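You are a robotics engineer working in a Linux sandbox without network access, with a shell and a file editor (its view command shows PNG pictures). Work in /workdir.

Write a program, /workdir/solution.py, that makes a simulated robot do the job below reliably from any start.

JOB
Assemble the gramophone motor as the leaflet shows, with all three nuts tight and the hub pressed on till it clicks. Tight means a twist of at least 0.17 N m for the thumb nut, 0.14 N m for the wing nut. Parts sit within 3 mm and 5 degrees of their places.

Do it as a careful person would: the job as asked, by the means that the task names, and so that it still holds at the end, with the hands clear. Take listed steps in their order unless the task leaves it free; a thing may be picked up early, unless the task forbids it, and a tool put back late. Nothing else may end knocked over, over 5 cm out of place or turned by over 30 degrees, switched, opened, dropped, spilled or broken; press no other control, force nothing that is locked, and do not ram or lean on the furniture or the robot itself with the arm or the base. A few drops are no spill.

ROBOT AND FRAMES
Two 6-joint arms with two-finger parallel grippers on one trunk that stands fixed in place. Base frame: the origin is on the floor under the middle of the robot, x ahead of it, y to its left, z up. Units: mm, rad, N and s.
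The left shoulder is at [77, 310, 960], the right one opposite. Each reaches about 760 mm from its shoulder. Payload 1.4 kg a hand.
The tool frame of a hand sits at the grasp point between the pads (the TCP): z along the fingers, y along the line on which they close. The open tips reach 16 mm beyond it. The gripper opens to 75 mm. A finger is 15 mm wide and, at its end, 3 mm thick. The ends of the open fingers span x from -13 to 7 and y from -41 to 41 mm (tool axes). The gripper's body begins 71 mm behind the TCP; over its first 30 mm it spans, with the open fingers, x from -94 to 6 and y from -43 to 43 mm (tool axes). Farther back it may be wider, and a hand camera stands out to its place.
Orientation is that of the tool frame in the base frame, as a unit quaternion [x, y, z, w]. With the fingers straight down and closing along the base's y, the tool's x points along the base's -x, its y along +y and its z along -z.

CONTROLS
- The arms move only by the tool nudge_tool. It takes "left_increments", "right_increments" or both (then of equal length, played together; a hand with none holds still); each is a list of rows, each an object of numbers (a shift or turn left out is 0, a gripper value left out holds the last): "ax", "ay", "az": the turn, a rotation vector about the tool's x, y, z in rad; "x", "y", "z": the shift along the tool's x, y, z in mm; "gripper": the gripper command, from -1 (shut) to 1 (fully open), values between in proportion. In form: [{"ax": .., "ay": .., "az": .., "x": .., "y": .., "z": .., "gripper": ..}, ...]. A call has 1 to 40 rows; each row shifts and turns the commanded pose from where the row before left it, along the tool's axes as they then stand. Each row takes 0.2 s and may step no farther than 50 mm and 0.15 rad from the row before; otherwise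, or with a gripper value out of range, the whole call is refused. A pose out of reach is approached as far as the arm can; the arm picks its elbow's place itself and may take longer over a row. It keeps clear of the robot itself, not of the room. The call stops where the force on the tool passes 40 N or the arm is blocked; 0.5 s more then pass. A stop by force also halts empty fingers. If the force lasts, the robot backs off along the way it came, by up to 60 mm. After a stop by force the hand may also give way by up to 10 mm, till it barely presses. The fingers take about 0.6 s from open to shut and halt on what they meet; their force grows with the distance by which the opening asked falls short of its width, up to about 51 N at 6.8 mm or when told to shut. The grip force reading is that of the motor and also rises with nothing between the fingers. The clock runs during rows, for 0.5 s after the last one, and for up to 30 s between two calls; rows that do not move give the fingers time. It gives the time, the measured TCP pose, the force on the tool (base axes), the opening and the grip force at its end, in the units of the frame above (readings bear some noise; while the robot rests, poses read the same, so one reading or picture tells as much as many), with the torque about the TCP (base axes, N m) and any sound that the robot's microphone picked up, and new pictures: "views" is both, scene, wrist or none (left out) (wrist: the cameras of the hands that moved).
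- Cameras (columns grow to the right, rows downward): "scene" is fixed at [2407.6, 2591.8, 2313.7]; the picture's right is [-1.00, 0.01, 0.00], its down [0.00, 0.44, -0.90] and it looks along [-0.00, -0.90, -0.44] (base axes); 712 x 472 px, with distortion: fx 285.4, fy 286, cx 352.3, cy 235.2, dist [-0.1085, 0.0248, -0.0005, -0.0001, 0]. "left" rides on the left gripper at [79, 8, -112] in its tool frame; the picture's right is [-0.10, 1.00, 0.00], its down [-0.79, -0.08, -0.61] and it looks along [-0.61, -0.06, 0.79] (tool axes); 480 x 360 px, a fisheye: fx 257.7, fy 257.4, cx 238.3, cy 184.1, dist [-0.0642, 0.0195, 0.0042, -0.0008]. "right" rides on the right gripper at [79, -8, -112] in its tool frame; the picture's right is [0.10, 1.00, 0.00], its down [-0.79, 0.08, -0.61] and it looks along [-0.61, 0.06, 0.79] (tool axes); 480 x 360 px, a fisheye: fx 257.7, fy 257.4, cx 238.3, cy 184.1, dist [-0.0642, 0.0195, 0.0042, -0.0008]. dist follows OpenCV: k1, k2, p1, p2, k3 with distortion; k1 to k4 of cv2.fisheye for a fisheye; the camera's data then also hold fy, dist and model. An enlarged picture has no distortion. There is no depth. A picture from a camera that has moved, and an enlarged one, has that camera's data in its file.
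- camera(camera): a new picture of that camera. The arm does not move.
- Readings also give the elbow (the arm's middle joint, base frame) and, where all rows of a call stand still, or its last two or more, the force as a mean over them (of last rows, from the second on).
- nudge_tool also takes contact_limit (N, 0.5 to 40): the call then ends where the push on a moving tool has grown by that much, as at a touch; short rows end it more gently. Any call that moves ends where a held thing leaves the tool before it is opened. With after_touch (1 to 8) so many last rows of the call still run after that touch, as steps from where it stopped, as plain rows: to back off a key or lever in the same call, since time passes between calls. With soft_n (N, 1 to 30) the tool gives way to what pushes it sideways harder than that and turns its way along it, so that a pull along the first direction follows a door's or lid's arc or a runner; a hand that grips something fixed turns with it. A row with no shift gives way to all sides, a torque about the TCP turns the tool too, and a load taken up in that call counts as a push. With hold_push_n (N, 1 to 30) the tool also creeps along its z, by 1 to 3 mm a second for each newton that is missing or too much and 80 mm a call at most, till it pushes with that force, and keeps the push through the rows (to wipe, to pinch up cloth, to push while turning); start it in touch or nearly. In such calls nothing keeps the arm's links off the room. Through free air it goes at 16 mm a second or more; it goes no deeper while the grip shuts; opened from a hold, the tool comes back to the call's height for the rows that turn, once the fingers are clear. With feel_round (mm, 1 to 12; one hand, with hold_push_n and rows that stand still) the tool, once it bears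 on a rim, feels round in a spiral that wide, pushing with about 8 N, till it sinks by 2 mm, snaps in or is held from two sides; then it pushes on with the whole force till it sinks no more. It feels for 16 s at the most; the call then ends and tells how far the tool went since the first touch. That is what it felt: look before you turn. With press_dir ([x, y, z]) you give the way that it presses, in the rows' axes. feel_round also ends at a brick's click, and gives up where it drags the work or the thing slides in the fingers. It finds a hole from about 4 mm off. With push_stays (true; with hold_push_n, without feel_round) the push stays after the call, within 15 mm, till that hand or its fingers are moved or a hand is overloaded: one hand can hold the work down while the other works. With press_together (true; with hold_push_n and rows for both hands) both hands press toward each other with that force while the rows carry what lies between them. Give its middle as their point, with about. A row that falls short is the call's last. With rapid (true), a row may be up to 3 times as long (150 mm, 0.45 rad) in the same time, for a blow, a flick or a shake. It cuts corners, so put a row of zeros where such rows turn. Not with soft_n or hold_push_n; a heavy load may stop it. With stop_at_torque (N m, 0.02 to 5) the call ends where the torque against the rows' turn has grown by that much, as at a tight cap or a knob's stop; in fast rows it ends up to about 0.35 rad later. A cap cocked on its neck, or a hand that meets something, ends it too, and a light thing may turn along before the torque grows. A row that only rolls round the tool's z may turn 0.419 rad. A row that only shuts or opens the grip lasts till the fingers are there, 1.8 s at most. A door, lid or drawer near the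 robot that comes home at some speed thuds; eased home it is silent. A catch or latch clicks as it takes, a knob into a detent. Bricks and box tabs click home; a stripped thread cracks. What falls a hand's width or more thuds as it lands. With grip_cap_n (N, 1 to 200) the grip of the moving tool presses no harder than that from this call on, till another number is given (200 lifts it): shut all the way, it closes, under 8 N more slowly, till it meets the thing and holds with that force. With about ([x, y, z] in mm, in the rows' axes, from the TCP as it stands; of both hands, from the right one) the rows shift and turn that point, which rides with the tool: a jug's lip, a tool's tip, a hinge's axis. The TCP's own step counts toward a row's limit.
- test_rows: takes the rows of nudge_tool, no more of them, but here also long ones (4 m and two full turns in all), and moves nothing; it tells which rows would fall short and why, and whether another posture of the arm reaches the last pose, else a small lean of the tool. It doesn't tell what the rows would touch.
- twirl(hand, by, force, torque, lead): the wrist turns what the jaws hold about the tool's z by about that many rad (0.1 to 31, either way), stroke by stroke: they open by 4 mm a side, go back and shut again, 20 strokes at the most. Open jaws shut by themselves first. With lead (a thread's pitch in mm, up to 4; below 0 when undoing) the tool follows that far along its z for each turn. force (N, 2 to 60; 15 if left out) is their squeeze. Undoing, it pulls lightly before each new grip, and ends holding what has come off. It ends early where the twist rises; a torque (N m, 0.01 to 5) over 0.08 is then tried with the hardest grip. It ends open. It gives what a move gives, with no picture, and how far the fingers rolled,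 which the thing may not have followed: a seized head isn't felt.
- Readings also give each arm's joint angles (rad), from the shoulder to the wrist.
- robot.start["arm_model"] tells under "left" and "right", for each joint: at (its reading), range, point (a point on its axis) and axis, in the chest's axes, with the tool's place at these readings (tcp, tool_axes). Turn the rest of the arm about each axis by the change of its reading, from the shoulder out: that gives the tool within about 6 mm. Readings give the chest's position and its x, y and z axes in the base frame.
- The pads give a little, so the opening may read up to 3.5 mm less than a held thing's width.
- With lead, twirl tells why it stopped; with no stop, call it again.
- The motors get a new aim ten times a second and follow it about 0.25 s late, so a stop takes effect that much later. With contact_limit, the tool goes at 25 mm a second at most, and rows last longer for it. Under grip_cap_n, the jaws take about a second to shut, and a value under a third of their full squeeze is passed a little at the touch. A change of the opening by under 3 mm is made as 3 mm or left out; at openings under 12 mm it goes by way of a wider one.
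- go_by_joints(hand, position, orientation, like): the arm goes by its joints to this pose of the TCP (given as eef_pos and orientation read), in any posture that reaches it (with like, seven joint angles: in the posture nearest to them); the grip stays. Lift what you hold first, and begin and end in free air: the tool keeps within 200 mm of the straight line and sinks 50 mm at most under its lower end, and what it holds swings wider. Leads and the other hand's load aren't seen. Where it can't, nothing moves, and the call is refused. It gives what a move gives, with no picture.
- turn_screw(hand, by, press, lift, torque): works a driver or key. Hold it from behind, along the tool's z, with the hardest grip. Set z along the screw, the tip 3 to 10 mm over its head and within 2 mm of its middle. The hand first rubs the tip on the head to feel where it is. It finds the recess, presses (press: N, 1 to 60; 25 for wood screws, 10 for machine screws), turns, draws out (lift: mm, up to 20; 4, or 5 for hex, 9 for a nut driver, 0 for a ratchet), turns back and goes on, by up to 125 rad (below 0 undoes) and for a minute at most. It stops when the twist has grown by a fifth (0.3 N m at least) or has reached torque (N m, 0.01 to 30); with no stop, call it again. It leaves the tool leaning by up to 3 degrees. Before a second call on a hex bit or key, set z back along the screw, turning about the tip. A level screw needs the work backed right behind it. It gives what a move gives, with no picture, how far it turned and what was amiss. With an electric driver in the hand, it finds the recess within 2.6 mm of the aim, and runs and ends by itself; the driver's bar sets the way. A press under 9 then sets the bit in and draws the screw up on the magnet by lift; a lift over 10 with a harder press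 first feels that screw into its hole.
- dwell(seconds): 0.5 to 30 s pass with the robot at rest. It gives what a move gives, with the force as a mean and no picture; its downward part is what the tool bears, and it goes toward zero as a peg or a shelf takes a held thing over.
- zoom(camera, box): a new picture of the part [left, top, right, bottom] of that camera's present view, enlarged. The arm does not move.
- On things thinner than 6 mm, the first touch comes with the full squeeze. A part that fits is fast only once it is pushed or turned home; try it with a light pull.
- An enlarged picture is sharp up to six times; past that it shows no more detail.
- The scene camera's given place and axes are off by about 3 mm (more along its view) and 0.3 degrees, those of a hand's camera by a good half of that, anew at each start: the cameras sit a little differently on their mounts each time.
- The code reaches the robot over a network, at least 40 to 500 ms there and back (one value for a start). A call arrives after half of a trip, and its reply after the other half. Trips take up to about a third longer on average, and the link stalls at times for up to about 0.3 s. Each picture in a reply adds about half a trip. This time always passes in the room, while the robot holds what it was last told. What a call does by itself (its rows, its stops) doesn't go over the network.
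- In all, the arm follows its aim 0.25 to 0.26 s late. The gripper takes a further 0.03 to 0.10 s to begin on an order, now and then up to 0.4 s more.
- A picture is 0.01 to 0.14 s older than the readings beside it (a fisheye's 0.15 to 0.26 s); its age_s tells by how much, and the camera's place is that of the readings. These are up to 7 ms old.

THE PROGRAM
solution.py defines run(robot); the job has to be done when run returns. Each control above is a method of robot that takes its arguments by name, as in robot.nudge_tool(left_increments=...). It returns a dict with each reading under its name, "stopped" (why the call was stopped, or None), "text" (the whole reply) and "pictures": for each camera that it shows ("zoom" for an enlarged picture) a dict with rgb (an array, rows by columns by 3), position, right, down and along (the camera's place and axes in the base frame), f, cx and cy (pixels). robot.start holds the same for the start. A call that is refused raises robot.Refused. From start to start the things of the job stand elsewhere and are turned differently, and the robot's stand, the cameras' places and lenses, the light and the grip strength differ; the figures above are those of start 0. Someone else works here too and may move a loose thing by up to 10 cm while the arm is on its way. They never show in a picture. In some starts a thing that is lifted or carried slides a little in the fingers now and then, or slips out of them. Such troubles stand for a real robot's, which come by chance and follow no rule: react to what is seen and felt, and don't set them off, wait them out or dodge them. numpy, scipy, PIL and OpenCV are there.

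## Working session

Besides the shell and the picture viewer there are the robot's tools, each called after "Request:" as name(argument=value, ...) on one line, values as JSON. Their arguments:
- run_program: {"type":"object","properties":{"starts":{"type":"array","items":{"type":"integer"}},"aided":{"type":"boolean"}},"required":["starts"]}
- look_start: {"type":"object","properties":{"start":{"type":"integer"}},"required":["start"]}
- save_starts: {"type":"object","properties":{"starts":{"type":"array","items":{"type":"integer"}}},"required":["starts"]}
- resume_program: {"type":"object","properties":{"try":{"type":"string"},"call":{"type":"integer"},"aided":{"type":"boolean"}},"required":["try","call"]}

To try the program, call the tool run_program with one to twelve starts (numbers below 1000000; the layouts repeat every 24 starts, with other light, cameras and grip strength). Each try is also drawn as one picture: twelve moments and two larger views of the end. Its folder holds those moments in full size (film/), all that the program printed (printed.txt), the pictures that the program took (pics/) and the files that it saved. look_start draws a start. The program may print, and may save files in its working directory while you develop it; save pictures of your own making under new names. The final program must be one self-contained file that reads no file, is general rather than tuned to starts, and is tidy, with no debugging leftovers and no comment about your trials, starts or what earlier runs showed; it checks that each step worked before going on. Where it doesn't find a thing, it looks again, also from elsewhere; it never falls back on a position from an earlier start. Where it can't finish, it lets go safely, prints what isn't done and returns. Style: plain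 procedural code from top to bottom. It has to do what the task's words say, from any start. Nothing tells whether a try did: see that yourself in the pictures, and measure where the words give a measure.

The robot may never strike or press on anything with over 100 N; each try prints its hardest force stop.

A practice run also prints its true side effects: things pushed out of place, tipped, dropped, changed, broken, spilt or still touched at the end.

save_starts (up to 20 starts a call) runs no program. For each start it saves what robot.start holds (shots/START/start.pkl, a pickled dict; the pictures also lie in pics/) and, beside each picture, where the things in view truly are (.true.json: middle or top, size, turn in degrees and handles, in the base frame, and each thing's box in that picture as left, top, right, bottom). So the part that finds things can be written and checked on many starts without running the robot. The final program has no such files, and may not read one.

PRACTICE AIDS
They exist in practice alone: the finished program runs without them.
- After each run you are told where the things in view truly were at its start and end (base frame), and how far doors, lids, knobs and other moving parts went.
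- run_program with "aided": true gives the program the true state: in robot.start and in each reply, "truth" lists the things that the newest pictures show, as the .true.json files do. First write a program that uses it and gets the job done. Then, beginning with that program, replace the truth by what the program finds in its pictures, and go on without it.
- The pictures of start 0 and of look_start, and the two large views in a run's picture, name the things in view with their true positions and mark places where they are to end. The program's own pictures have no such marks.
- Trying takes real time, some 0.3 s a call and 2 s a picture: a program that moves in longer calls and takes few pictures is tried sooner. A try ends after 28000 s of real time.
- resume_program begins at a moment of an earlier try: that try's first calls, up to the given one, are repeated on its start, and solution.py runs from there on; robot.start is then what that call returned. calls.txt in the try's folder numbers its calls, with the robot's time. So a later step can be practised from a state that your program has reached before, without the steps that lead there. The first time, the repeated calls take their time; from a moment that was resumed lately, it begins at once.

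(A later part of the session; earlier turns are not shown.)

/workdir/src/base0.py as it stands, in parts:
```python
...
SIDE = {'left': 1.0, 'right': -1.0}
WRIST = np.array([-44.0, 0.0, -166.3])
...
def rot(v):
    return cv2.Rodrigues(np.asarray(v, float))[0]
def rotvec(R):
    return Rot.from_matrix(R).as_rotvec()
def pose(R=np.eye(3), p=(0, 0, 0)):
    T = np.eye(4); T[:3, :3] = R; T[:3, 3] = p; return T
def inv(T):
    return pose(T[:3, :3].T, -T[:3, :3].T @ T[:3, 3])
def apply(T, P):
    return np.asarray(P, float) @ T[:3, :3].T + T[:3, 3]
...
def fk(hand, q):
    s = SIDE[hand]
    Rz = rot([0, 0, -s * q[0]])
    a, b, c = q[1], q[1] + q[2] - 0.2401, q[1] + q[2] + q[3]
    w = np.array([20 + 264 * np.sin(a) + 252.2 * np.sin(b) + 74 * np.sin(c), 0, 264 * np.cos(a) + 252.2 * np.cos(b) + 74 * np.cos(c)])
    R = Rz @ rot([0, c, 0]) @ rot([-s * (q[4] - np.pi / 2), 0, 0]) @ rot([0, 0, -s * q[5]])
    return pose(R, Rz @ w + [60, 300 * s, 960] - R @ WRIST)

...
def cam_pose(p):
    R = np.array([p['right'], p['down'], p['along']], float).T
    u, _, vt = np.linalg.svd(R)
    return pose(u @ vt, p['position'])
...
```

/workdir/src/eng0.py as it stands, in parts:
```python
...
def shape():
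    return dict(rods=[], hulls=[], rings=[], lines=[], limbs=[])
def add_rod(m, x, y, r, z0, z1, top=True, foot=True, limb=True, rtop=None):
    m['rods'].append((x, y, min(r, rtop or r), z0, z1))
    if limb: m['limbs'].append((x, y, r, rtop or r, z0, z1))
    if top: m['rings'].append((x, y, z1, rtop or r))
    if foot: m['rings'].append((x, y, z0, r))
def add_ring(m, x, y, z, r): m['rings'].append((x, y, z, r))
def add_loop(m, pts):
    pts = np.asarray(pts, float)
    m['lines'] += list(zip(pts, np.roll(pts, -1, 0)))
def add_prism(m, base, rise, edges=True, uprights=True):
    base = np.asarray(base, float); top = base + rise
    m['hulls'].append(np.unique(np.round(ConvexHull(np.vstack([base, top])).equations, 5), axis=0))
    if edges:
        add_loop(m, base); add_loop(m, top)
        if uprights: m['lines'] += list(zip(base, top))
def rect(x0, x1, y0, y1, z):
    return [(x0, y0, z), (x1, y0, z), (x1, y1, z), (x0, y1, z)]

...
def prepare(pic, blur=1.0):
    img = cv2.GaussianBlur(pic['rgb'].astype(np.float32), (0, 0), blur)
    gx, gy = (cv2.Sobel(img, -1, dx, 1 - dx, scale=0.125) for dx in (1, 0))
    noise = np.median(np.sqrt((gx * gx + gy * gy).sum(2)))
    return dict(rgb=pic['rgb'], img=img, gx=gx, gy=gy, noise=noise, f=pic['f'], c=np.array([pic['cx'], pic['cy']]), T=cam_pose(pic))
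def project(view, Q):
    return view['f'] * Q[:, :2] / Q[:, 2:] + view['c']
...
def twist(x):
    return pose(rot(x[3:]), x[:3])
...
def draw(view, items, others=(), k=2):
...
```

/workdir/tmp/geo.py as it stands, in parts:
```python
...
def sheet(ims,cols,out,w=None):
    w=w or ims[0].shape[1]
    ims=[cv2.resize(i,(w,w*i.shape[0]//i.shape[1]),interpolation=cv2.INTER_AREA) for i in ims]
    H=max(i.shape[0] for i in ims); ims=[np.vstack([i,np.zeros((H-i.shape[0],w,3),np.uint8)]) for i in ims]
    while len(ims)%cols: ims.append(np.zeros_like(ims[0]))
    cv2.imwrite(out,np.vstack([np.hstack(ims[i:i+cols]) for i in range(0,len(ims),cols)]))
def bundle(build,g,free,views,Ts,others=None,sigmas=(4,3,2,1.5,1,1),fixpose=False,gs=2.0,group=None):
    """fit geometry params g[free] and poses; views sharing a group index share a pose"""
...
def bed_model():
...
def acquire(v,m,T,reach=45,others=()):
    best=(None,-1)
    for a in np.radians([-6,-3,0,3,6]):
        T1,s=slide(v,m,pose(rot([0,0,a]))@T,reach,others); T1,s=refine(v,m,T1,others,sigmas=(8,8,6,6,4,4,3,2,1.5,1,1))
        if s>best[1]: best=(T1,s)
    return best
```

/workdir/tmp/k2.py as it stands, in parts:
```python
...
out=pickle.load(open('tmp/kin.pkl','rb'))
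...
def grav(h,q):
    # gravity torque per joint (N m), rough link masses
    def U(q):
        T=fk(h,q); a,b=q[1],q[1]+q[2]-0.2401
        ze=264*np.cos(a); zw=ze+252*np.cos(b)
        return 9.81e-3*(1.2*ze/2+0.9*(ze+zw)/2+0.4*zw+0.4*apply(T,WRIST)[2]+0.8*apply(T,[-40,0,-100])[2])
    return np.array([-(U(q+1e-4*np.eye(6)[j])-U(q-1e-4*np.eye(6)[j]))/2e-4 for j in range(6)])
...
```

```bash
cd /workdir; cat > tmp/k3.py <<'E'
exec(open('/workdir/tmp/k2.py').read().split('for key,(C,D)')[0])
def fk2(h,q,e):
    s=SIDE[h]; Rz=rot([0,0,-s*q[0]])
    R1=Rz@rot([e[0],0,0]); R2=R1@rot([0,q[1],0])@rot([e[1],0,e[2]]); R3=R2@rot([0,q[2]-0.2401,0])@rot([e[3],0,e[4]]); R4=R3@rot([0,q[3]+0.2401,0])@rot([0,0,e[5]])
    w=Rz@[20+e[6]*100,e[7]*100,0]+R2@[0,0,264+e[8]*100]+R3@[0,0,252.2+e[9]*100]+R4@[0,0,74+e[10]*100]
    R=R4@rot([-s*(q[4]-np.pi/2),0,0])@rot([0,e[11],0])@rot([0,0,-s*q[5]])
    return pose(R,w+[60,300*s,960]-R@WRIST)
for key,(C,D) in out.items():
    h=key[1]; prev=[D[max(i-1,0)][0] for i in range(len(D))]
    keep=[i for i in range(len(D)) if D[i][2]>0.42]; D=[D[i] for i in keep]; prev=[prev[i] for i in keep]
    tau=[grav(h,d[0]) for d in D]
    for name in ('','sag','sag lash','sag lash geo','sag lash gain','sag lash sin'):
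        def res(x,full=False):
            r=[]
            for (q,Tc,sc,_),t,qp in zip(D,tau,prev):
                qq=q+x[:6]*0.01
                if 'sag' in name: qq+=x[12:18]*0.01*t
                if 'lash' in name: qq+=x[24:30]*0.01*np.sign(q-qp)
                if 'gain' in name: qq+=x[30:36]*0.01*(q-D[0][0])
                if 'sin' in name: qq+=x[30:36]*0.01*np.sin(q)+x[36:42]*0.01*np.cos(q)
                T=fk2(h,qq,x[30:42]*0.01*('geo' in name))@C@twist(x[6:12]*[1,1,1,.003,.003,.003])
                T=pose(p=[60,300*SIDE[h],960])@twist(x[18:24]*[3,3,3,.01,.01,.01])@pose(p=[-60,-300*SIDE[h],-960])@T
                r.append(np.r_[apply(T,[0,0,200])-apply(Tc,[0,0,200]),np.degrees(rotvec(T[:3,:3]@Tc[:3,:3].T))*3])
            r=np.array(r)
            return r if full else np.r_[r.ravel(),x*0.1]
        x=least_squares(res,np.zeros(42),loss='cauchy',f_scale=0.7).x; r=res(x,True)
        print(key,name,'med',np.median(abs(r),0)*1.48/[1,1,1,3,3,3],'outl',[(keep[i],np.round(np.abs(r[i]).max(),1)) for i in np.flatnonzero(np.abs(r).max(1)>2)])
        if name=='sag lash': print('    off deg',np.degrees(x[:6]*.01),'mount',x[6:12],'sag',x[12:18],'base',x[18:24]*[3,3,3,.573,.573,.573],'lash',x[24:30])
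        if name=='sag lash geo': print('    geo',x[30:])
E
python3 tmp/k3.py | sed 's/np.float64//g'
```

```text
(18, 'left')  med [0.75 0.61 1.07 0.16 0.14 0.31] outl [(1, (2.7)), (3, (3.3)), (4, (6.9)), (5, (2.3)), (13, (7.8)), (19, (2.9))]
(18, 'left') sag med [0.77 0.69 0.99 0.2  0.12 0.2 ] outl [(1, (2.8)), (3, (3.2)), (4, (6.6)), (5, (2.4)), (13, (7.4)), (19, (3.2))]
(18, 'left') sag lash med [0.6  0.51 1.21 0.17 0.13 0.27] outl [(1, (2.6)), (4, (6.3)), (13, (6.4)), (19, (4.0)), (21, (2.1))]
    off deg [-0.21  0.13 -0.34 -1.86 -1.08 -3.03] mount [ 0.58  1.96 -2.66 -1.35 -1.81 -0.31] sag [ 0.    0.08  0.56 -0.4  -2.14  3.9 ] base [-4.09 -0.68 -1.58  0.41 -1.08  0.21] lash [-0.22 -0.01 -0.13 -0.2  -0.09 -0.34]
(18, 'left') sag lash geo med [0.6  0.4  0.8  0.11 0.11 0.11] outl [(1, (2.2)), (4, (5.9)), (12, (2.3)), (13, (6.7)), (19, (3.4))]
    geo [-0.79  1.1  -0.43  0.51  0.07  2.38  4.61 -1.82  2.58 -3.39 -2.43  1.38]
(18, 'left') sag lash gain med [0.53 0.36 1.32 0.19 0.08 0.26] outl [(1, (2.5)), (3, (2.3)), (4, (6.6)), (13, (6.9)), (19, (3.6)), (21, (2.3))]
(18, 'left') sag lash sin med [0.53 0.52 1.   0.18 0.12 0.19] outl [(1, (2.5)), (4, (7.0)), (13, (7.0)), (19, (3.3)), (21, (2.3))]
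(18, 'right')  med [0.46 0.81 0.9  0.14 0.1  0.27] outl [(2, (2.6)), (9, (2.2)), (13, (2.4)), (16, (2.9)), (17, (3.7))]
(18, 'right') sag med [0.5  0.73 0.69 0.14 0.12 0.24] outl [(2, (2.1)), (13, (2.9)), (16, (2.7)), (17, (3.7))]
(18, 'right') sag lash med [0.72 0.42 0.7  0.13 0.11 0.13] outl [(2, (2.1)), (13, (2.2)), (16, (2.4)), (17, (3.2))]
    off deg [ 0.04  0.74  0.97 -1.12 -0.49  4.95] mount [-0.23 -1.   -1.7  -0.74  0.28  1.76] sag [ 0.    0.05 -0.34  0.95  2.78  0.4 ] base [-6.28 -4.38 -3.04 -0.11 -1.57  0.04] lash [-0.18  0.01  0.02 -0.07 -0.04  0.04]
(18, 'right') sag lash geo med [0.44 0.28 0.58 0.11 0.11 0.11] outl [(2, (2.2)), (6, (2.1)), (17, (2.5))]
    geo [ 0.81 -0.57  0.01 -0.6  -0.58  0.33 -7.63  3.83  3.15  0.92  0.09 -0.04]
(18, 'right') sag lash gain med [0.69 0.42 0.68 0.1  0.08 0.16] outl [(2, (2.3)), (17, (2.3))]
(18, 'right') sag lash sin med [0.79 0.42 0.72 0.11 0.07 0.14] outl [(2, (2.5)), (6, (2.6)), (11, (2.4))]
(9, 'left')  med [1.14 0.93 0.9  0.27 0.19 0.25] outl [(1, (2.5)), (4, (7.1)), (9, (2.2)), (11, (2.1)), (16, (7.3)), (18, (2.4))]
(9, 'left') sag med [1.17 0.49 0.76 0.25 0.18 0.23] outl [(1, (2.5)), (4, (7.6)), (5, (2.4)), (9, (2.1)), (16, (7.1)), (18, (2.2))]
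(9, 'left') sag lash med [0.83 0.51 0.9  0.29 0.2  0.22] outl [(1, (2.4)), (4, (8.0)), (9, (2.2)), (12, (2.8)), (16, (7.0))]
    off deg [-0.34  2.02 -0.69 -1.32 -1.36  0.14] mount [ 1.24 -1.6  -1.63 -2.   -0.64 -1.21] sag [ 0.    0.03  0.96 -0.72  1.76  1.32] base [ 1.23  1.35 10.74  0.01 -1.88  0.34] lash [-0.2  -0.06 -0.06  0.02  0.03 -0.21]
(9, 'left') sag lash geo med [0.52 0.27 0.84 0.24 0.14 0.12] outl [(1, (2.0)), (4, (7.9)), (9, (2.4)), (12, (2.2)), (16, (7.2))]
    geo [-0.57  1.26 -1.68  0.99 -0.58  1.21  1.32 -1.42  5.96 -2.05 -1.44  0.44]
(9, 'left') sag lash gain med [0.64 0.27 1.36 0.25 0.13 0.28] outl [(1, (3.0)), (4, (7.8)), (8, (2.0)), (12, (2.2)), (16, (6.7)), (21, (2.1))]
(9, 'left') sag lash sin med [0.69 0.22 0.82 0.27 0.13 0.2 ] outl [(1, (2.8)), (4, (7.8)), (8, (3.0)), (9, (2.3)), (12, (2.9)), (16, (6.3)), (18, (2.3))]
(9, 'right')  med [0.89 0.76 0.76 0.11 0.16 0.28] outl [(13, (2.3))]
(9, 'right') sag med [0.57 0.48 0.59 0.12 0.13 0.24] outl []
(9, 'right') sag lash med [0.63 0.37 0.62 0.1  0.14 0.25] outl []
    off deg [ 0.37  0.92  0.66  1.5   2.55 -1.45] mount [-1.75 -2.   -1.5  -1.22  1.07  0.79] sag [-0.    0.1   0.19  2.29  4.96  1.26] base [10.25  4.49  1.8   0.41 -2.16  0.37] lash [-0.1   0.06  0.12  0.15 -0.03 -0.04]
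(9, 'right') sag lash geo med [0.41 0.27 0.48 0.12 0.15 0.24] outl [(5, (2.1))]
    geo [-0.27 -0.71 -0.05 -0.36 -0.23  0.45 -9.36  0.23  0.99  1.5   0.28  0.69]
(9, 'right') sag lash gain med [0.51 0.48 0.53 0.08 0.14 0.16] outl []
(9, 'right') sag lash sin med [0.39 0.3  0.39 0.11 0.12 0.13] outl [(19, (2.6))]
```

```bash
cd /workdir; cat > tmp/k4.py <<'E'
exec(open('/workdir/tmp/k2.py').read().split('for key,(C,D)')[0])
L=pickle.load(open('runs/008_start18/log.pkl','rb'))
print([ (e['r']['chest position'],e['r']['chest axes'][0]) for e in L[:5]])
for key in ((18,'left'),(9,'left')):
    C,D=out[key]; h=key[1]
    def res(x,full=False):
        r=[]
        for (q,Tc,sc,_) in D:
            T=fk(h,q+x[:6]*0.01)@C@twist(x[6:12]*[1,1,1,.003,.003,.003])
            T=pose(p=[60,300*SIDE[h],960])@twist(x[12:18]*[3,3,3,.01,.01,.01])@pose(p=[-60,-300*SIDE[h],-960])@T
            r.append(np.r_[apply(T,[0,0,200])-apply(Tc,[0,0,200]),np.degrees(rotvec(T[:3,:3]@Tc[:3,:3].T))*3])
        r=np.array(r)
        return r if full else np.r_[r.ravel(),x*0.1]
    x=least_squares(res,np.zeros(18),loss='cauchy',f_scale=0.7).x; r=res(x,True)
    for i in np.argsort([d[0][1] for d in D]):
        print(i,round(D[i][2],2),D[i][0],grav(h,D[i][0])[1:5],r[i]/[1,1,1,3,3,3])
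E
python3 tmp/k4.py
```

```text
[([-0.2, -0.2, 960.1], [1.0, 0.0, 0.0]), ([-0.2, -0.2, 960.1], [1.0, 0.0, 0.0]), ([-0.2, -0.2, 960.1], [1.0, 0.0, 0.0]), ([-0.2, -0.2, 960.1], [1.0, 0.0, 0.0]), ([-0.2, -0.2, 960.1], [1.0, 0.0, 0.0])]
3 0.57 [ 0.5   0.01  2.08  0.76  1.64 -0.6 ] [ 5.35  5.24  0.37 -0.05] [ 0.51  0.86 -3.63 -0.17 -0.06 -0.22]
7 0.56 [ 0.56  0.04  2.08  0.72  1.65 -0.45] [ 5.55  5.23  0.39 -0.05] [ 0.46  1.83 -2.18 -0.13  0.08 -0.2 ]
20 0.54 [0.69 0.07 1.92 0.95 1.66 1.24] [ 5.8   5.26  0.27 -0.02] [-0.2  -0.03 -0.14  0.1  -0.08 -0.15]
0 0.54 [ 0.52  0.1   2.05  0.62  1.71 -0.43] [ 6.04  5.26  0.47 -0.08] [-1.52 -0.42 -1.59 -0.01  0.09 -0.31]
8 0.52 [0.76 0.18 1.91 0.85 1.88 0.36] [ 6.58  5.11  0.24 -0.14] [-1.88 -0.2   0.77  0.39  0.14 -0.12]
19 0.47 [0.52 0.19 1.77 1.08 1.43 0.08] [6.62 5.13 0.11 0.07] [0.24 0.5  2.75 0.38 0.72 0.45]
13 0.58 [ 0.46  0.2   1.76  1.06  1.77 -0.68] [ 6.77  5.17  0.15 -0.12] [ 0.45  0.2  -8.01 -0.62 -0.86 -0.22]
1 0.57 [ 0.53  0.26  1.8   0.8   1.59 -0.81] [ 7.32  5.27  0.36 -0.03] [-1.   -1.58 -2.85 -0.15 -0.23 -0.34]
17 0.44 [0.81 0.28 1.68 0.95 1.62 1.3 ] [7.51 5.32 0.3  0.01] [ 0.04 -0.31  0.91  0.   -0.01  0.08]
11 0.53 [0.72 0.28 1.7  0.87 1.59 1.62] [7.61 5.4  0.4  0.02] [ 0.05  0.31  0.31 -0.12 -0.02  0.07]
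12 0.47 [0.69 0.3  1.63 1.21 1.82 0.4 ] [ 7.38  5.01 -0.03 -0.12] [-0.21 -0.28 -0.07  0.36  0.09 -0.3 ]
4 0.48 [ 0.11  0.4   1.59  1.09  1.26 -0.38] [8.16 5.05 0.06 0.15] [ 0.52 -1.24 -7.28 -1.04 -0.7  -0.25]
16 0.57 [0.43 0.44 1.55 1.   1.45 1.07] [8.61 5.18 0.19 0.09] [-0.81  0.36 -0.34 -0.   -0.01  0.35]
2 0.43 [0.57 0.46 1.44 1.13 1.32 1.26] [8.73 5.18 0.13 0.16] [ 0.85 -1.28 -0.6  -0.01  0.09  0.19]
6 0.57 [ 0.62  0.46  1.51  1.08  1.49 -0.08] [8.69 5.11 0.11 0.04] [-0.14  0.07  0.87  0.1   0.31  0.14]
15 0.43 [0.69 0.47 1.32 1.15 1.43 1.5 ] [8.95 5.34 0.27 0.1 ] [ 1.9  -1.27 -0.16 -0.04 -0.06  0.29]
10 0.55 [0.52 0.49 1.46 1.06 1.53 1.57] [8.97 5.19 0.17 0.05] [-0.28 -0.22  0.04  0.02 -0.1   0.25]
14 0.6 [0.36 0.53 1.27 1.36 1.47 0.56] [ 9.05  5.03 -0.04  0.07] [0.16 0.11 0.39 0.1  0.02 0.45]
21 0.66 [ 0.55  0.56  1.21  1.31  1.64 -0.82] [ 9.39  5.13  0.07 -0.06] [-0.11  1.25  1.45  0.54 -0.17  0.07]
5 0.66 [ 0.2   0.58  1.3   1.23  1.35 -1.38] [9.5  5.09 0.03 0.08] [-2.31 -2.4  -0.38  0.13 -0.32 -0.15]
9 0.57 [0.38 0.81 1.03 1.42 1.43 1.3 ] [10.71  4.91 -0.16  0.1 ] [-0.24  1.51  0.64 -0.13  0.08  0.11]
18 0.36 [0.77 0.86 0.82 1.32 1.67 1.54] [11.29  5.22  0.19 -0.02] [ 4.09  0.2  -0.32 -0.03 -0.03  0.06]
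3 0.57 [ 0.75  0.24  1.82  0.82  1.7  -0.35] [ 7.16  5.23  0.33 -0.08] [ 1.53  0.82 -0.41 -0.04  0.08 -0.11]
7 0.58 [ 0.8   0.28  1.81  0.77  1.71 -0.22] [ 7.43  5.24  0.36 -0.08] [ 0.99  1.78 -0.08 -0.17 -0.   -0.22]
0 0.54 [ 0.75  0.32  1.77  0.72  1.79 -0.19] [ 7.82  5.29  0.41 -0.11] [ 0.11  0.13 -0.41 -0.1  -0.01 -0.3 ]
15 0.56 [0.89 0.34 1.58 1.05 1.7  1.44] [ 7.98  5.28  0.24 -0.03] [-0.    0.49  0.43  0.28 -0.16 -0.06]
14 0.49 [0.75 0.41 1.48 1.13 1.46 0.32] [8.39 5.21 0.15 0.06] [1.79 0.5  0.08 0.02 0.25 0.29]
11 0.61 [ 0.69  0.43  1.45  1.19  1.79 -0.44] [ 8.5   5.13  0.08 -0.12] [ 2.33 -0.77 -2.18 -0.01  0.   -0.06]
4 0.47 [ 0.37  0.46  1.49  1.04  1.28 -0.11] [8.75 5.2  0.18 0.14] [ 2.76 -0.04 -7.19 -1.51 -0.79 -0.42]
8 0.48 [0.93 0.48 1.49 1.03 1.91 0.55] [ 8.89  5.16  0.16 -0.16] [-1.42 -0.15  1.16  0.49  0.06  0.04]
1 0.57 [ 0.75  0.49  1.48  0.9   1.65 -0.62] [ 9.13  5.35  0.34 -0.06] [ 0.67  0.01 -2.5  -0.24 -0.02 -0.13]
17 0.5 [ 0.47  0.5   1.41  1.05  1.48 -1.65] [9.16 5.29 0.25 0.02] [-0.28  0.89  0.66  0.07 -0.05  0.13]
21 0.56 [ 0.6   0.51  1.48  0.9   1.32 -0.15] [9.22 5.31 0.32 0.12] [-0.2  -0.59 -1.15 -0.57  0.08 -0.39]
16 0.48 [ 0.67  0.53  1.33  1.16  1.82 -0.37] [ 9.26  5.2   0.14 -0.14] [ 1.4  -0.1  -7.34 -0.77 -1.03 -0.33]
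13 0.47 [0.98 0.58 1.23 1.1  1.66 1.47] [ 9.76  5.39  0.32 -0.01] [-0.81 -1.1   0.28  0.13  0.02  0.3 ]
10 0.4 [0.86 0.61 1.18 1.4  1.82 0.58] [ 9.59  4.97 -0.1  -0.11] [-0.26 -0.56  0.2   0.55  0.19  0.06]
18 0.59 [ 0.83  0.62  1.24  1.03  1.81 -1.44] [10.08  5.39  0.33 -0.15] [-2.48 -0.26  0.57  0.55 -0.12 -0.  ]
12 0.57 [0.63 0.65 1.25 1.08 1.48 1.26] [10.11  5.26  0.21  0.08] [-0.8   0.2  -0.95  0.05 -0.16  0.17]
2 0.48 [0.76 0.71 1.05 1.22 1.35 1.46] [10.52  5.28  0.22  0.14] [ 0.52 -0.69 -1.07 -0.05  0.19  0.17]
5 0.66 [ 0.42  0.72  1.08  1.27  1.36 -1.16] [10.45  5.16  0.09  0.08] [-1.25 -1.61 -0.05 -0.24 -0.13 -0.08]
6 0.56 [0.8  0.74 1.06 1.23 1.52 0.1 ] [10.59  5.2   0.13  0.03] [-0.35 -0.64  0.22  0.2   0.46  0.27]
9 0.54 [ 0.65  0.79  0.99  1.1   1.76 -1.64] [11.1   5.42  0.35 -0.12] [ 0.13  1.6   2.14  0.57 -0.4  -0.02]
20 0.66 [ 0.57  0.79  1.    1.22  1.39 -1.26] [10.95  5.24  0.17  0.06] [-0.69  1.04  0.11 -0.   -0.14  0.14]
19 0.57 [0.73 0.8  0.99 1.22 1.5  0.21] [11.    5.22  0.15  0.04] [ 0.73  1.09 -0.11 -0.08  0.23  0.37]
```

```bash
cd /workdir; cat > tmp/k5.py <<'E'
exec(open('/workdir/tmp/k2.py').read().split('for key,(C,D)')[0])
for s in (18,9):
    L=[e for e in pickle.load(open(f'runs/008_start{s}/log.pkl','rb')) if e['tag']=='cal' and e['hand']=='left']
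    C,D=out[s,'left']
    for i,e in enumerate(L):
        T=cam_pose(e['pic'])@inv(C)
        if i in (1,3,4,5,11,13,16,19): print(s,i,T[:3,3],T[:3,3]-e['r']['left_eef_pos'],e['r']['left_ft_force'],e['r']['stopped'],'dq',D[i][0]-D[i-1][0])
L=[e for e in pickle.load(open(f'runs/008_start18/log.pkl','rb')) if e['tag']=='cal' and e['hand']=='left']
C,D=out[18,'left']; m=bed_model(); B=pose(np.eye(3),[465,65,752])
sheet([draw(prepare(L[i]['pic']),[(m,inv(D[i][1])@B)]) for i in (4,13)],2,'tmp/a.png',600)
E
python3 tmp/k5.py
```

```text
18 1 [395.39 143.29 914.07] [-0.01 -0.21  0.47] [-2.2, 1.8, -0.8] None dq [ 0.01  0.16 -0.25  0.18 -0.12 -0.38]
18 3 [340.46 189.22 914.77] [ 0.16  0.52 -0.43] [3.5, -1.1, 1.6] None dq [-0.08 -0.44  0.64 -0.38  0.32 -1.86]
18 4 [398.44 225.05 919.88] [ 0.04  0.05 -0.02] [-3.9, 0.5, -1.3] None dq [-0.38  0.38 -0.49  0.34 -0.38  0.22]
18 5 [468.21 222.48 916.05] [-0.39  0.08 -0.05] [-2.5, 0.4, -1.2] None dq [ 0.09  0.18 -0.29  0.14  0.1  -1.  ]
18 11 [343.05  -2.92 940.9 ] [-0.15  0.28 -0.4 ] [4.0, -2.5, 0.9] None dq [ 0.2  -0.21  0.24 -0.19  0.06  0.05]
18 13 [371.31 212.61 947.77] [0.11 0.11 0.17] [-2.0, -0.7, 0.7] None dq [-0.23 -0.1   0.13 -0.16 -0.05 -1.08]
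18 16 [393.96  81.4  916.84] [-0.54 -0.6  -0.46] [4.1, -3.0, 1.3] None dq [-0.26 -0.02  0.23 -0.16  0.03 -0.44]
18 19 [307.34 128.62 942.45] [ 0.14  0.22 -0.35] [3.5, -2.7, 0.5] None dq [-0.26 -0.67  0.94 -0.24 -0.23 -1.45]
9 1 [395.56  41.46 914.43] [-0.14 -0.04  0.53] [-5.3, 4.5, 0.1] None dq [-0.01  0.17 -0.29  0.18 -0.14 -0.43]
9 3 [340.13  89.32 913.1 ] [ 0.23  0.22 -0.1 ] [1.8, -2.5, 0.6] None dq [-0.01 -0.47  0.78 -0.41  0.35 -1.81]
9 4 [398.5  124.37 923.41] [0.1  0.17 0.11] [-6.0, 1.4, -1.3] None dq [-0.38  0.22 -0.33  0.23 -0.42  0.24]
9 5 [468.98 120.64 915.11] [ 0.58 -0.26  0.71] [-7.5, 3.3, -1.1] None dq [ 0.06  0.26 -0.41  0.23  0.08 -1.05]
9 11 [371.95 111.82 947.52] [0.25 0.12 0.02] [1.3, -2.2, 0.6] None dq [-0.17 -0.18  0.26 -0.21 -0.03 -1.02]
9 13 [ 296.8  -104.68  943.87] [-1.5  -0.88 -0.33] [-0.7, 0.6, -0.4] None dq [ 0.35 -0.07 -0.02  0.02  0.18  0.2 ]
9 16 [402.44  99.4  941.19] [-0.06  0.1  -0.11] [-2.6, 2.3, -1.7] None dq [-0.22  0.19 -0.25  0.12  0.12 -1.81]
9 19 [382.36 -16.4  905.25] [-0.24  0.2  -0.75] [3.8, -4.6, 1.2] None dq [-0.1   0.18 -0.25  0.19 -0.31  1.65]
```

View /workdir/tmp/a.png

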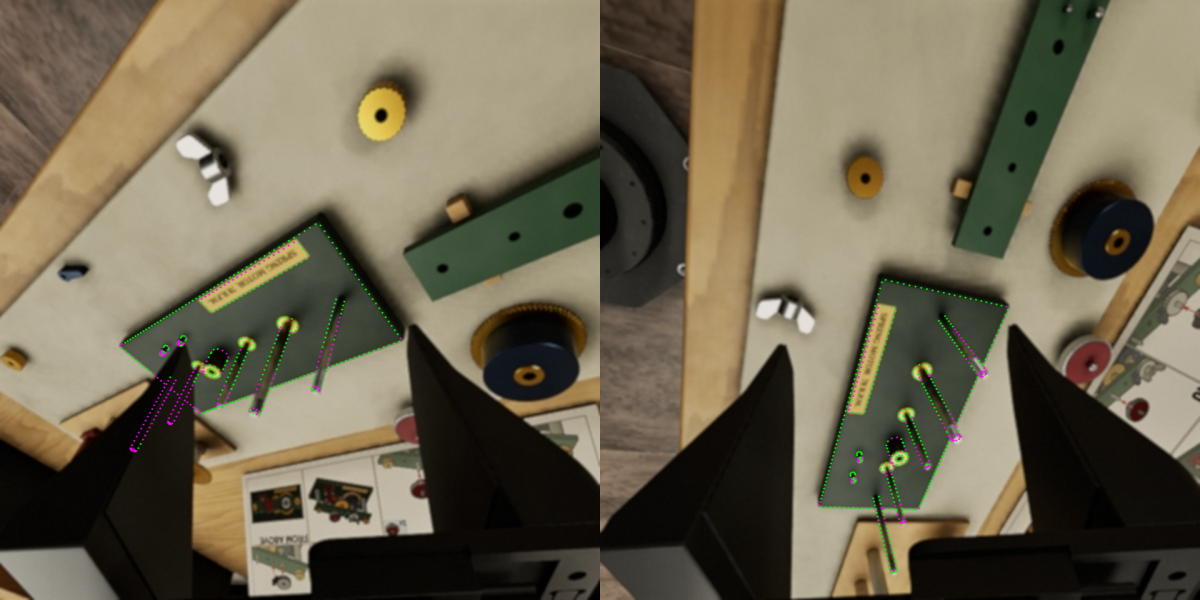

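```bash
cd /workdir
python3 - <<'E'
exec(open('/workdir/tmp/geo.py').read())
L=[e for e in pickle.load(open('runs/008_start18/log.pkl','rb')) if e['tag']=='peg']
L2=pickle.load(open('runs/007_start1/log.pkl','rb'))
sheet([np.ascontiguousarray(e['pic']['rgb'][::-1,::-1,::-1]) for e in L]+[np.ascontiguousarray(L2[1]['pic']['rgb'][:,:,::-1])],3,'tmp/a.png',600)
E
```

```text
(no output)
```

View /workdir/tmp/a.png

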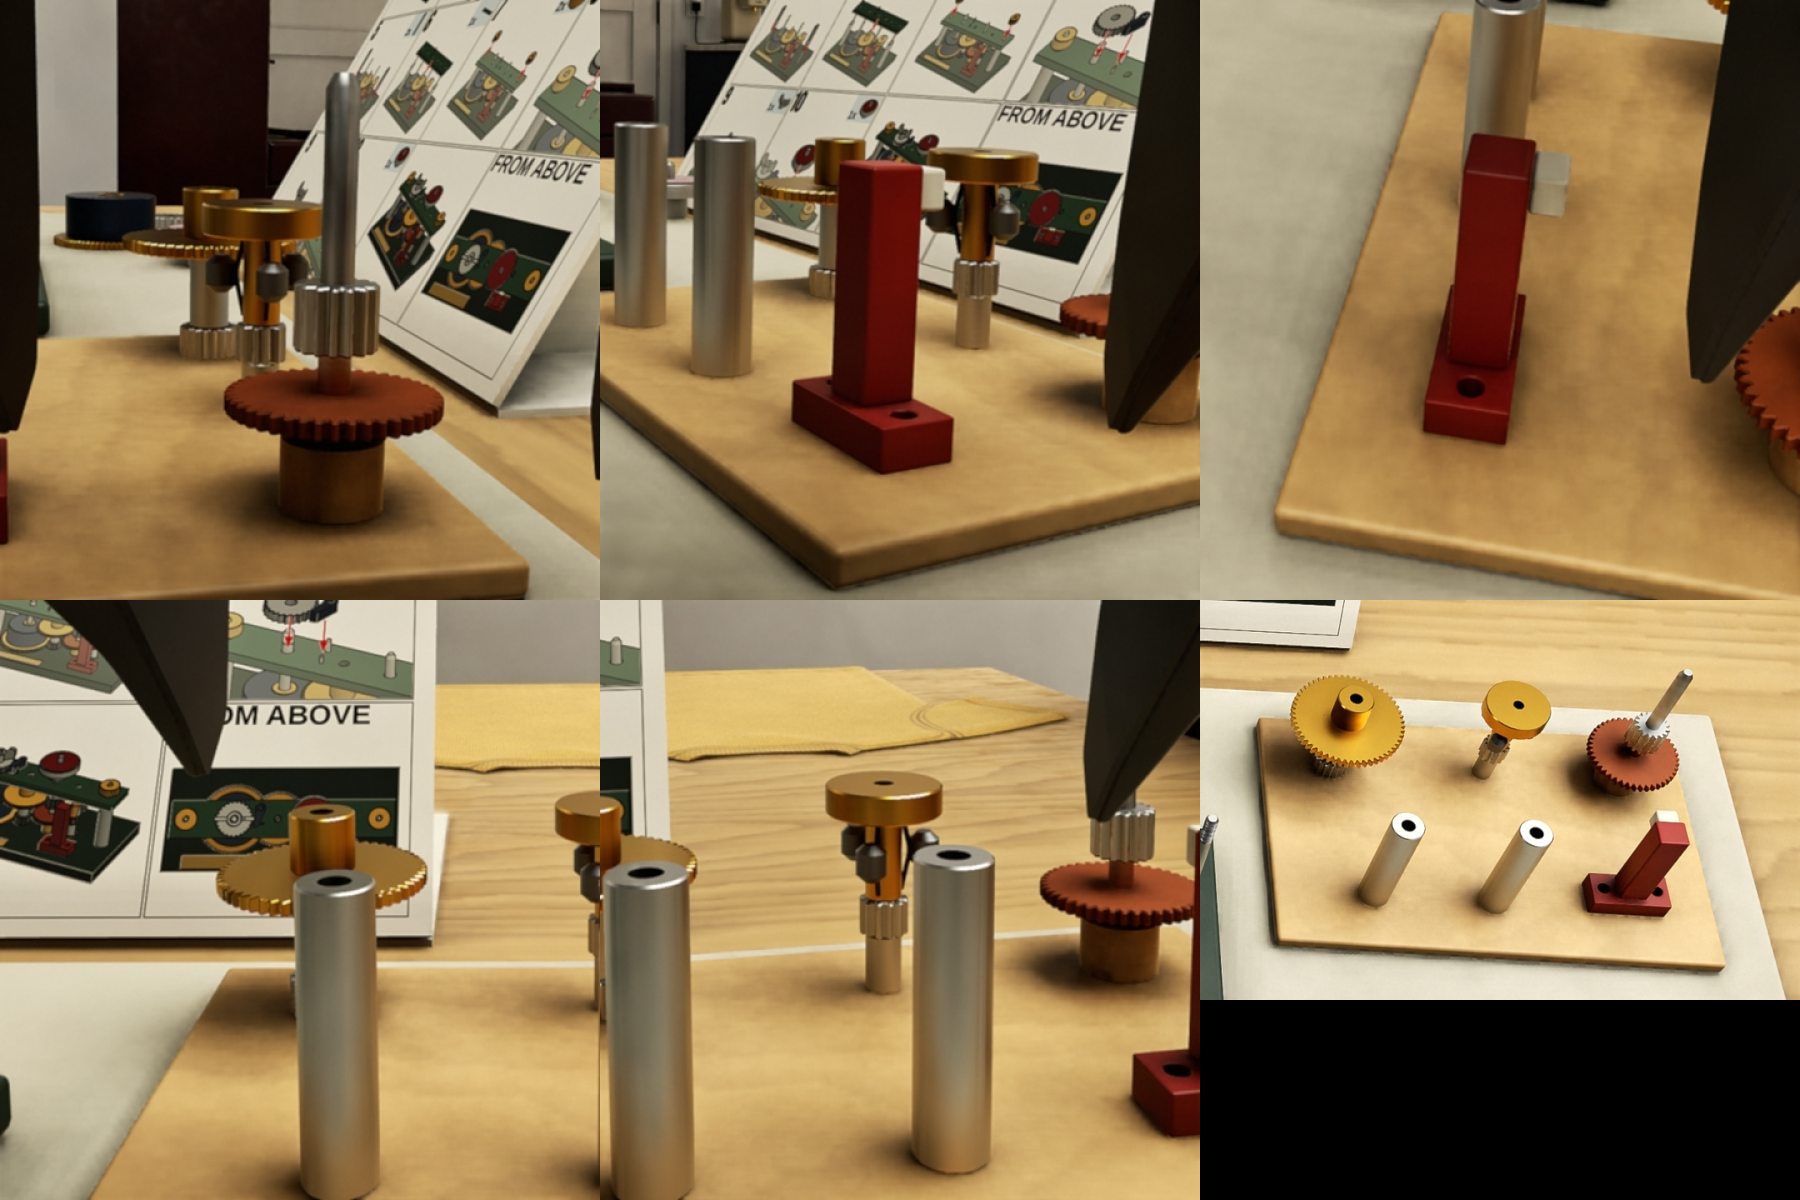

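```bash
cd /workdir; cat >> tmp/geo.py <<'E'
def teeth(n,r0,r1,z,phase=0,tip=0.0,root=0.0,x=0,y=0,saw=None):
    pts=[]
    for i in range(n):
        for f,r in (((0,r0),(saw,r1)) if saw is not None else ((-0.5+root/2,r0),(-tip/2,r1),(tip/2,r1),(0.5-root/2,r0))):
            a=phase+(i+f)*2*np.pi/n; pts.append((x+r*np.cos(a),y+r*np.sin(a),z))
    pts=np.array(pts); keep=np.linalg.norm(pts-np.roll(pts,1,0),axis=1)>1e-6
    return pts[keep]
def unwrap(v,T,x,y,z,r0,r1,n=1440):
    a=np.arange(n)*2*np.pi/n; r=np.arange(r1,r0,-0.1)
    P=np.stack([x+r[:,None]*np.cos(a),y+r[:,None]*np.sin(a),np.full((len(r),n),z)],-1).reshape(-1,3)
    uv=project(v,apply(T,P)).reshape(len(r),n,2).astype(np.float32)
    return cv2.remap(v['rgb'],uv,None,cv2.INTER_CUBIC)[:,:,::-1]
def ortho(v,T,o,ex,ey,w,h,k=10):
    X,Y=np.meshgrid(np.arange(-w,w,1/k),np.arange(h,-h,-1/k))
    P=np.array(o,float)+X.reshape(-1,1)*np.array(ex,float)+Y.reshape(-1,1)*np.array(ey,float)
    im=cv2.remap(v['rgb'],project(v,apply(T,P)).reshape(*X.shape,2).astype(np.float32),None,cv2.INTER_CUBIC)[:,:,::-1].copy()
    for i in range(-(int(w)//5)*5,int(w)+1,5):
        for j in range(-(int(h)//5)*5,int(h)+1,5): cv2.circle(im,(int((i+w)*k),int((h-j)*k)),2 if i or j else 4,(255,0,255),-1)
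    return im
def peg(g):
    m=shape()   # frame: peg board centre, z=0 on its top
    add_prism(m,rect(-69,69,-109,109,-8),[0,0,7],edges=False); add_loop(m,rect(-69.6,69.6,-109.6,109.6,-0.5))
    for y in (60,0):
        add_rod(m,-40,y,g['pr'],0,61.5,top=False); add_rod(m,-40,y,g['pr'],61.5,62,rtop=g['prt'],foot=False,limb=False); add_ring(m,-40,y,62,g['ph'])
    x,y=40,75
    add_rod(m,x,y,g['w_pr'],0,g['w_pz'],top=False,foot=False); add_rod(m,x,y,g['w_sr'],g['w_pz'],g['w_g0'],top=False,foot=False); add_rod(m,x,y,26,g['w_g0'],g['w_g1'],False,False,False)
    add_rod(m,x,y,g['w_hr'],g['w_g1'],55.6); add_ring(m,x,y,56,g['w_h'])
    x,y=40,-5
    add_rod(m,x,y,g['g_sr'],0,g['g_p0'],top=False); add_rod(m,x,y,g['g_pr'],g['g_p0'],g['g_p1']); add_rod(m,x,y,g['g_tr'],g['g_p1'],g['g_d0'],False,False)
    add_rod(m,x,y,g['g_dr'],g['g_d0'],g['g_d1']); add_ring(m,x,y,58,g['g_h'])
    x,y=40,-75
    add_rod(m,x,y,g['s_kr'],0,g['s_kz']); add_rod(m,x,y,20,22,26,False,False,False); add_rod(m,x,y,g['s_r'],g['s_g1'],88,top=False); add_rod(m,x,y,g['s_r'],88,90,foot=False,rtop=g['s_rt'])
    add_rod(m,x,y,g['s_pr'],g['s_p0'],g['s_p1'])
    x,y=g['bx'],-65
    add_prism(m,rect(x-g['b_w'],x+g['b_w'],y-g['b_l'],y+g['b_l'],0),[0,0,g['b_z']])
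    add_prism(m,rect(x+g['c0'],x+g['c1'],y-g['cw'],y+g['cw'],g['b_z']),[0,0,g['cz']-g['b_z']])
    add_prism(m,rect(x+g['c1'],x+g['p1'],y-g['pw'],y+g['pw'],g['pz0']),[0,0,g['pz1']-g['pz0']])
    for s in (13,-13): add_ring(m,x+g['hx'],y+s,g['b_z'],g['b_h'])
    return m
E
cat > tmp/g2.py <<'E'
exec(open('/workdir/tmp/geo.py').read())
g=dict(pr=8,prt=7.5,ph=3.5,w_pr=10,w_pz=11,w_sr=6.5,w_g0=36,w_g1=40,w_hr=9,w_h=3.5,g_sr=4.7,g_p0=16,g_p1=26,g_pr=6.5,g_tr=4.7,g_d0=50,g_d1=57.5,g_dr=16,g_h=2.9,s_kr=10,s_kz=16,s_r=3,s_g1=26,s_rt=1.2,s_pr=8,s_p0=35,s_p1=48,bx=-36,b_w=8,b_l=19,b_z=10,c0=-6,c1=6,cw=6,cz=61,p1=15,pw=4.5,pz0=52,pz1=60,b_h=2.8,hx=0)
E=[(e,-35) for e in pickle.load(open('runs/006_start1/log.pkl','rb'))[12:17]]+[(pickle.load(open('runs/007_start1/log.pkl','rb'))[1],-35)]+[(e,65) for e in pickle.load(open('runs/008_start18/log.pkl','rb')) if e['tag']=='peg']
m=peg(g); V=[];Ts=[]
for e,Y0 in E:
    v=prepare(e['pic'],1.2); T,s=acquire(v,m,inv(v['T'])@pose(p=[530,Y0-260,760]),90); V.append(v); Ts.append(T); print(round(s,2),end=' ')
for it in range(2): g,Ts=bundle(peg,g,list(g),V,Ts,sigmas=(6,5,4,3,2,1.5,1,1))
pickle.dump((g,Ts,V),open('tmp/pegfit.pkl','wb'))
m=peg(g); sheet([draw(V[k],[(m,Ts[k])])[::-1,::-1] for k in (0,1,2,3,6,7,8,9,10)],3,'tmp/a.png',600)
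E
python3 tmp/g2.py | tail -1
```

```text
pr=7.95(0.01) prt=7.52(0.02) ph=3.33(0.03) w_pr=9.02(0.09) w_pz=11.00(2.00) w_sr=6.29(0.07) w_g0=36.00(2.00) w_g1=38.08(0.08) w_hr=9.01(0.03) w_h=3.13(0.07) g_sr=5.01(0.03) g_p0=16.94(0.07) g_p1=26.81(0.06) g_pr=6.67(0.03) g_tr=4.74(0.04) g_d0=50.69(0.04) g_d1=57.89(0.02) g_dr=15.93(0.02) g_h=2.52(0.06) s_kr=10.95(0.04) s_kz=15.99(0.06) s_r=3.43(0.02) s_g1=26.00(2.00) s_rt=1.96(0.12) s_pr=8.72(0.03) s_p0=34.94(0.06) s_p1=48.04(0.05) bx=-35.11(0.03) b_w=8.82(0.02) b_l=18.84(0.03) b_z=10.11(0.03) c0=-5.75(0.04) c1=6.77(0.04) cw=6.78(0.01) cz=61.04(0.04) p1=13.94(0.06) pw=4.79(0.04) pz0=51.84(0.12) pz1=59.90(0.07) b_h=2.88(0.04) hx=0.26(0.06)
```

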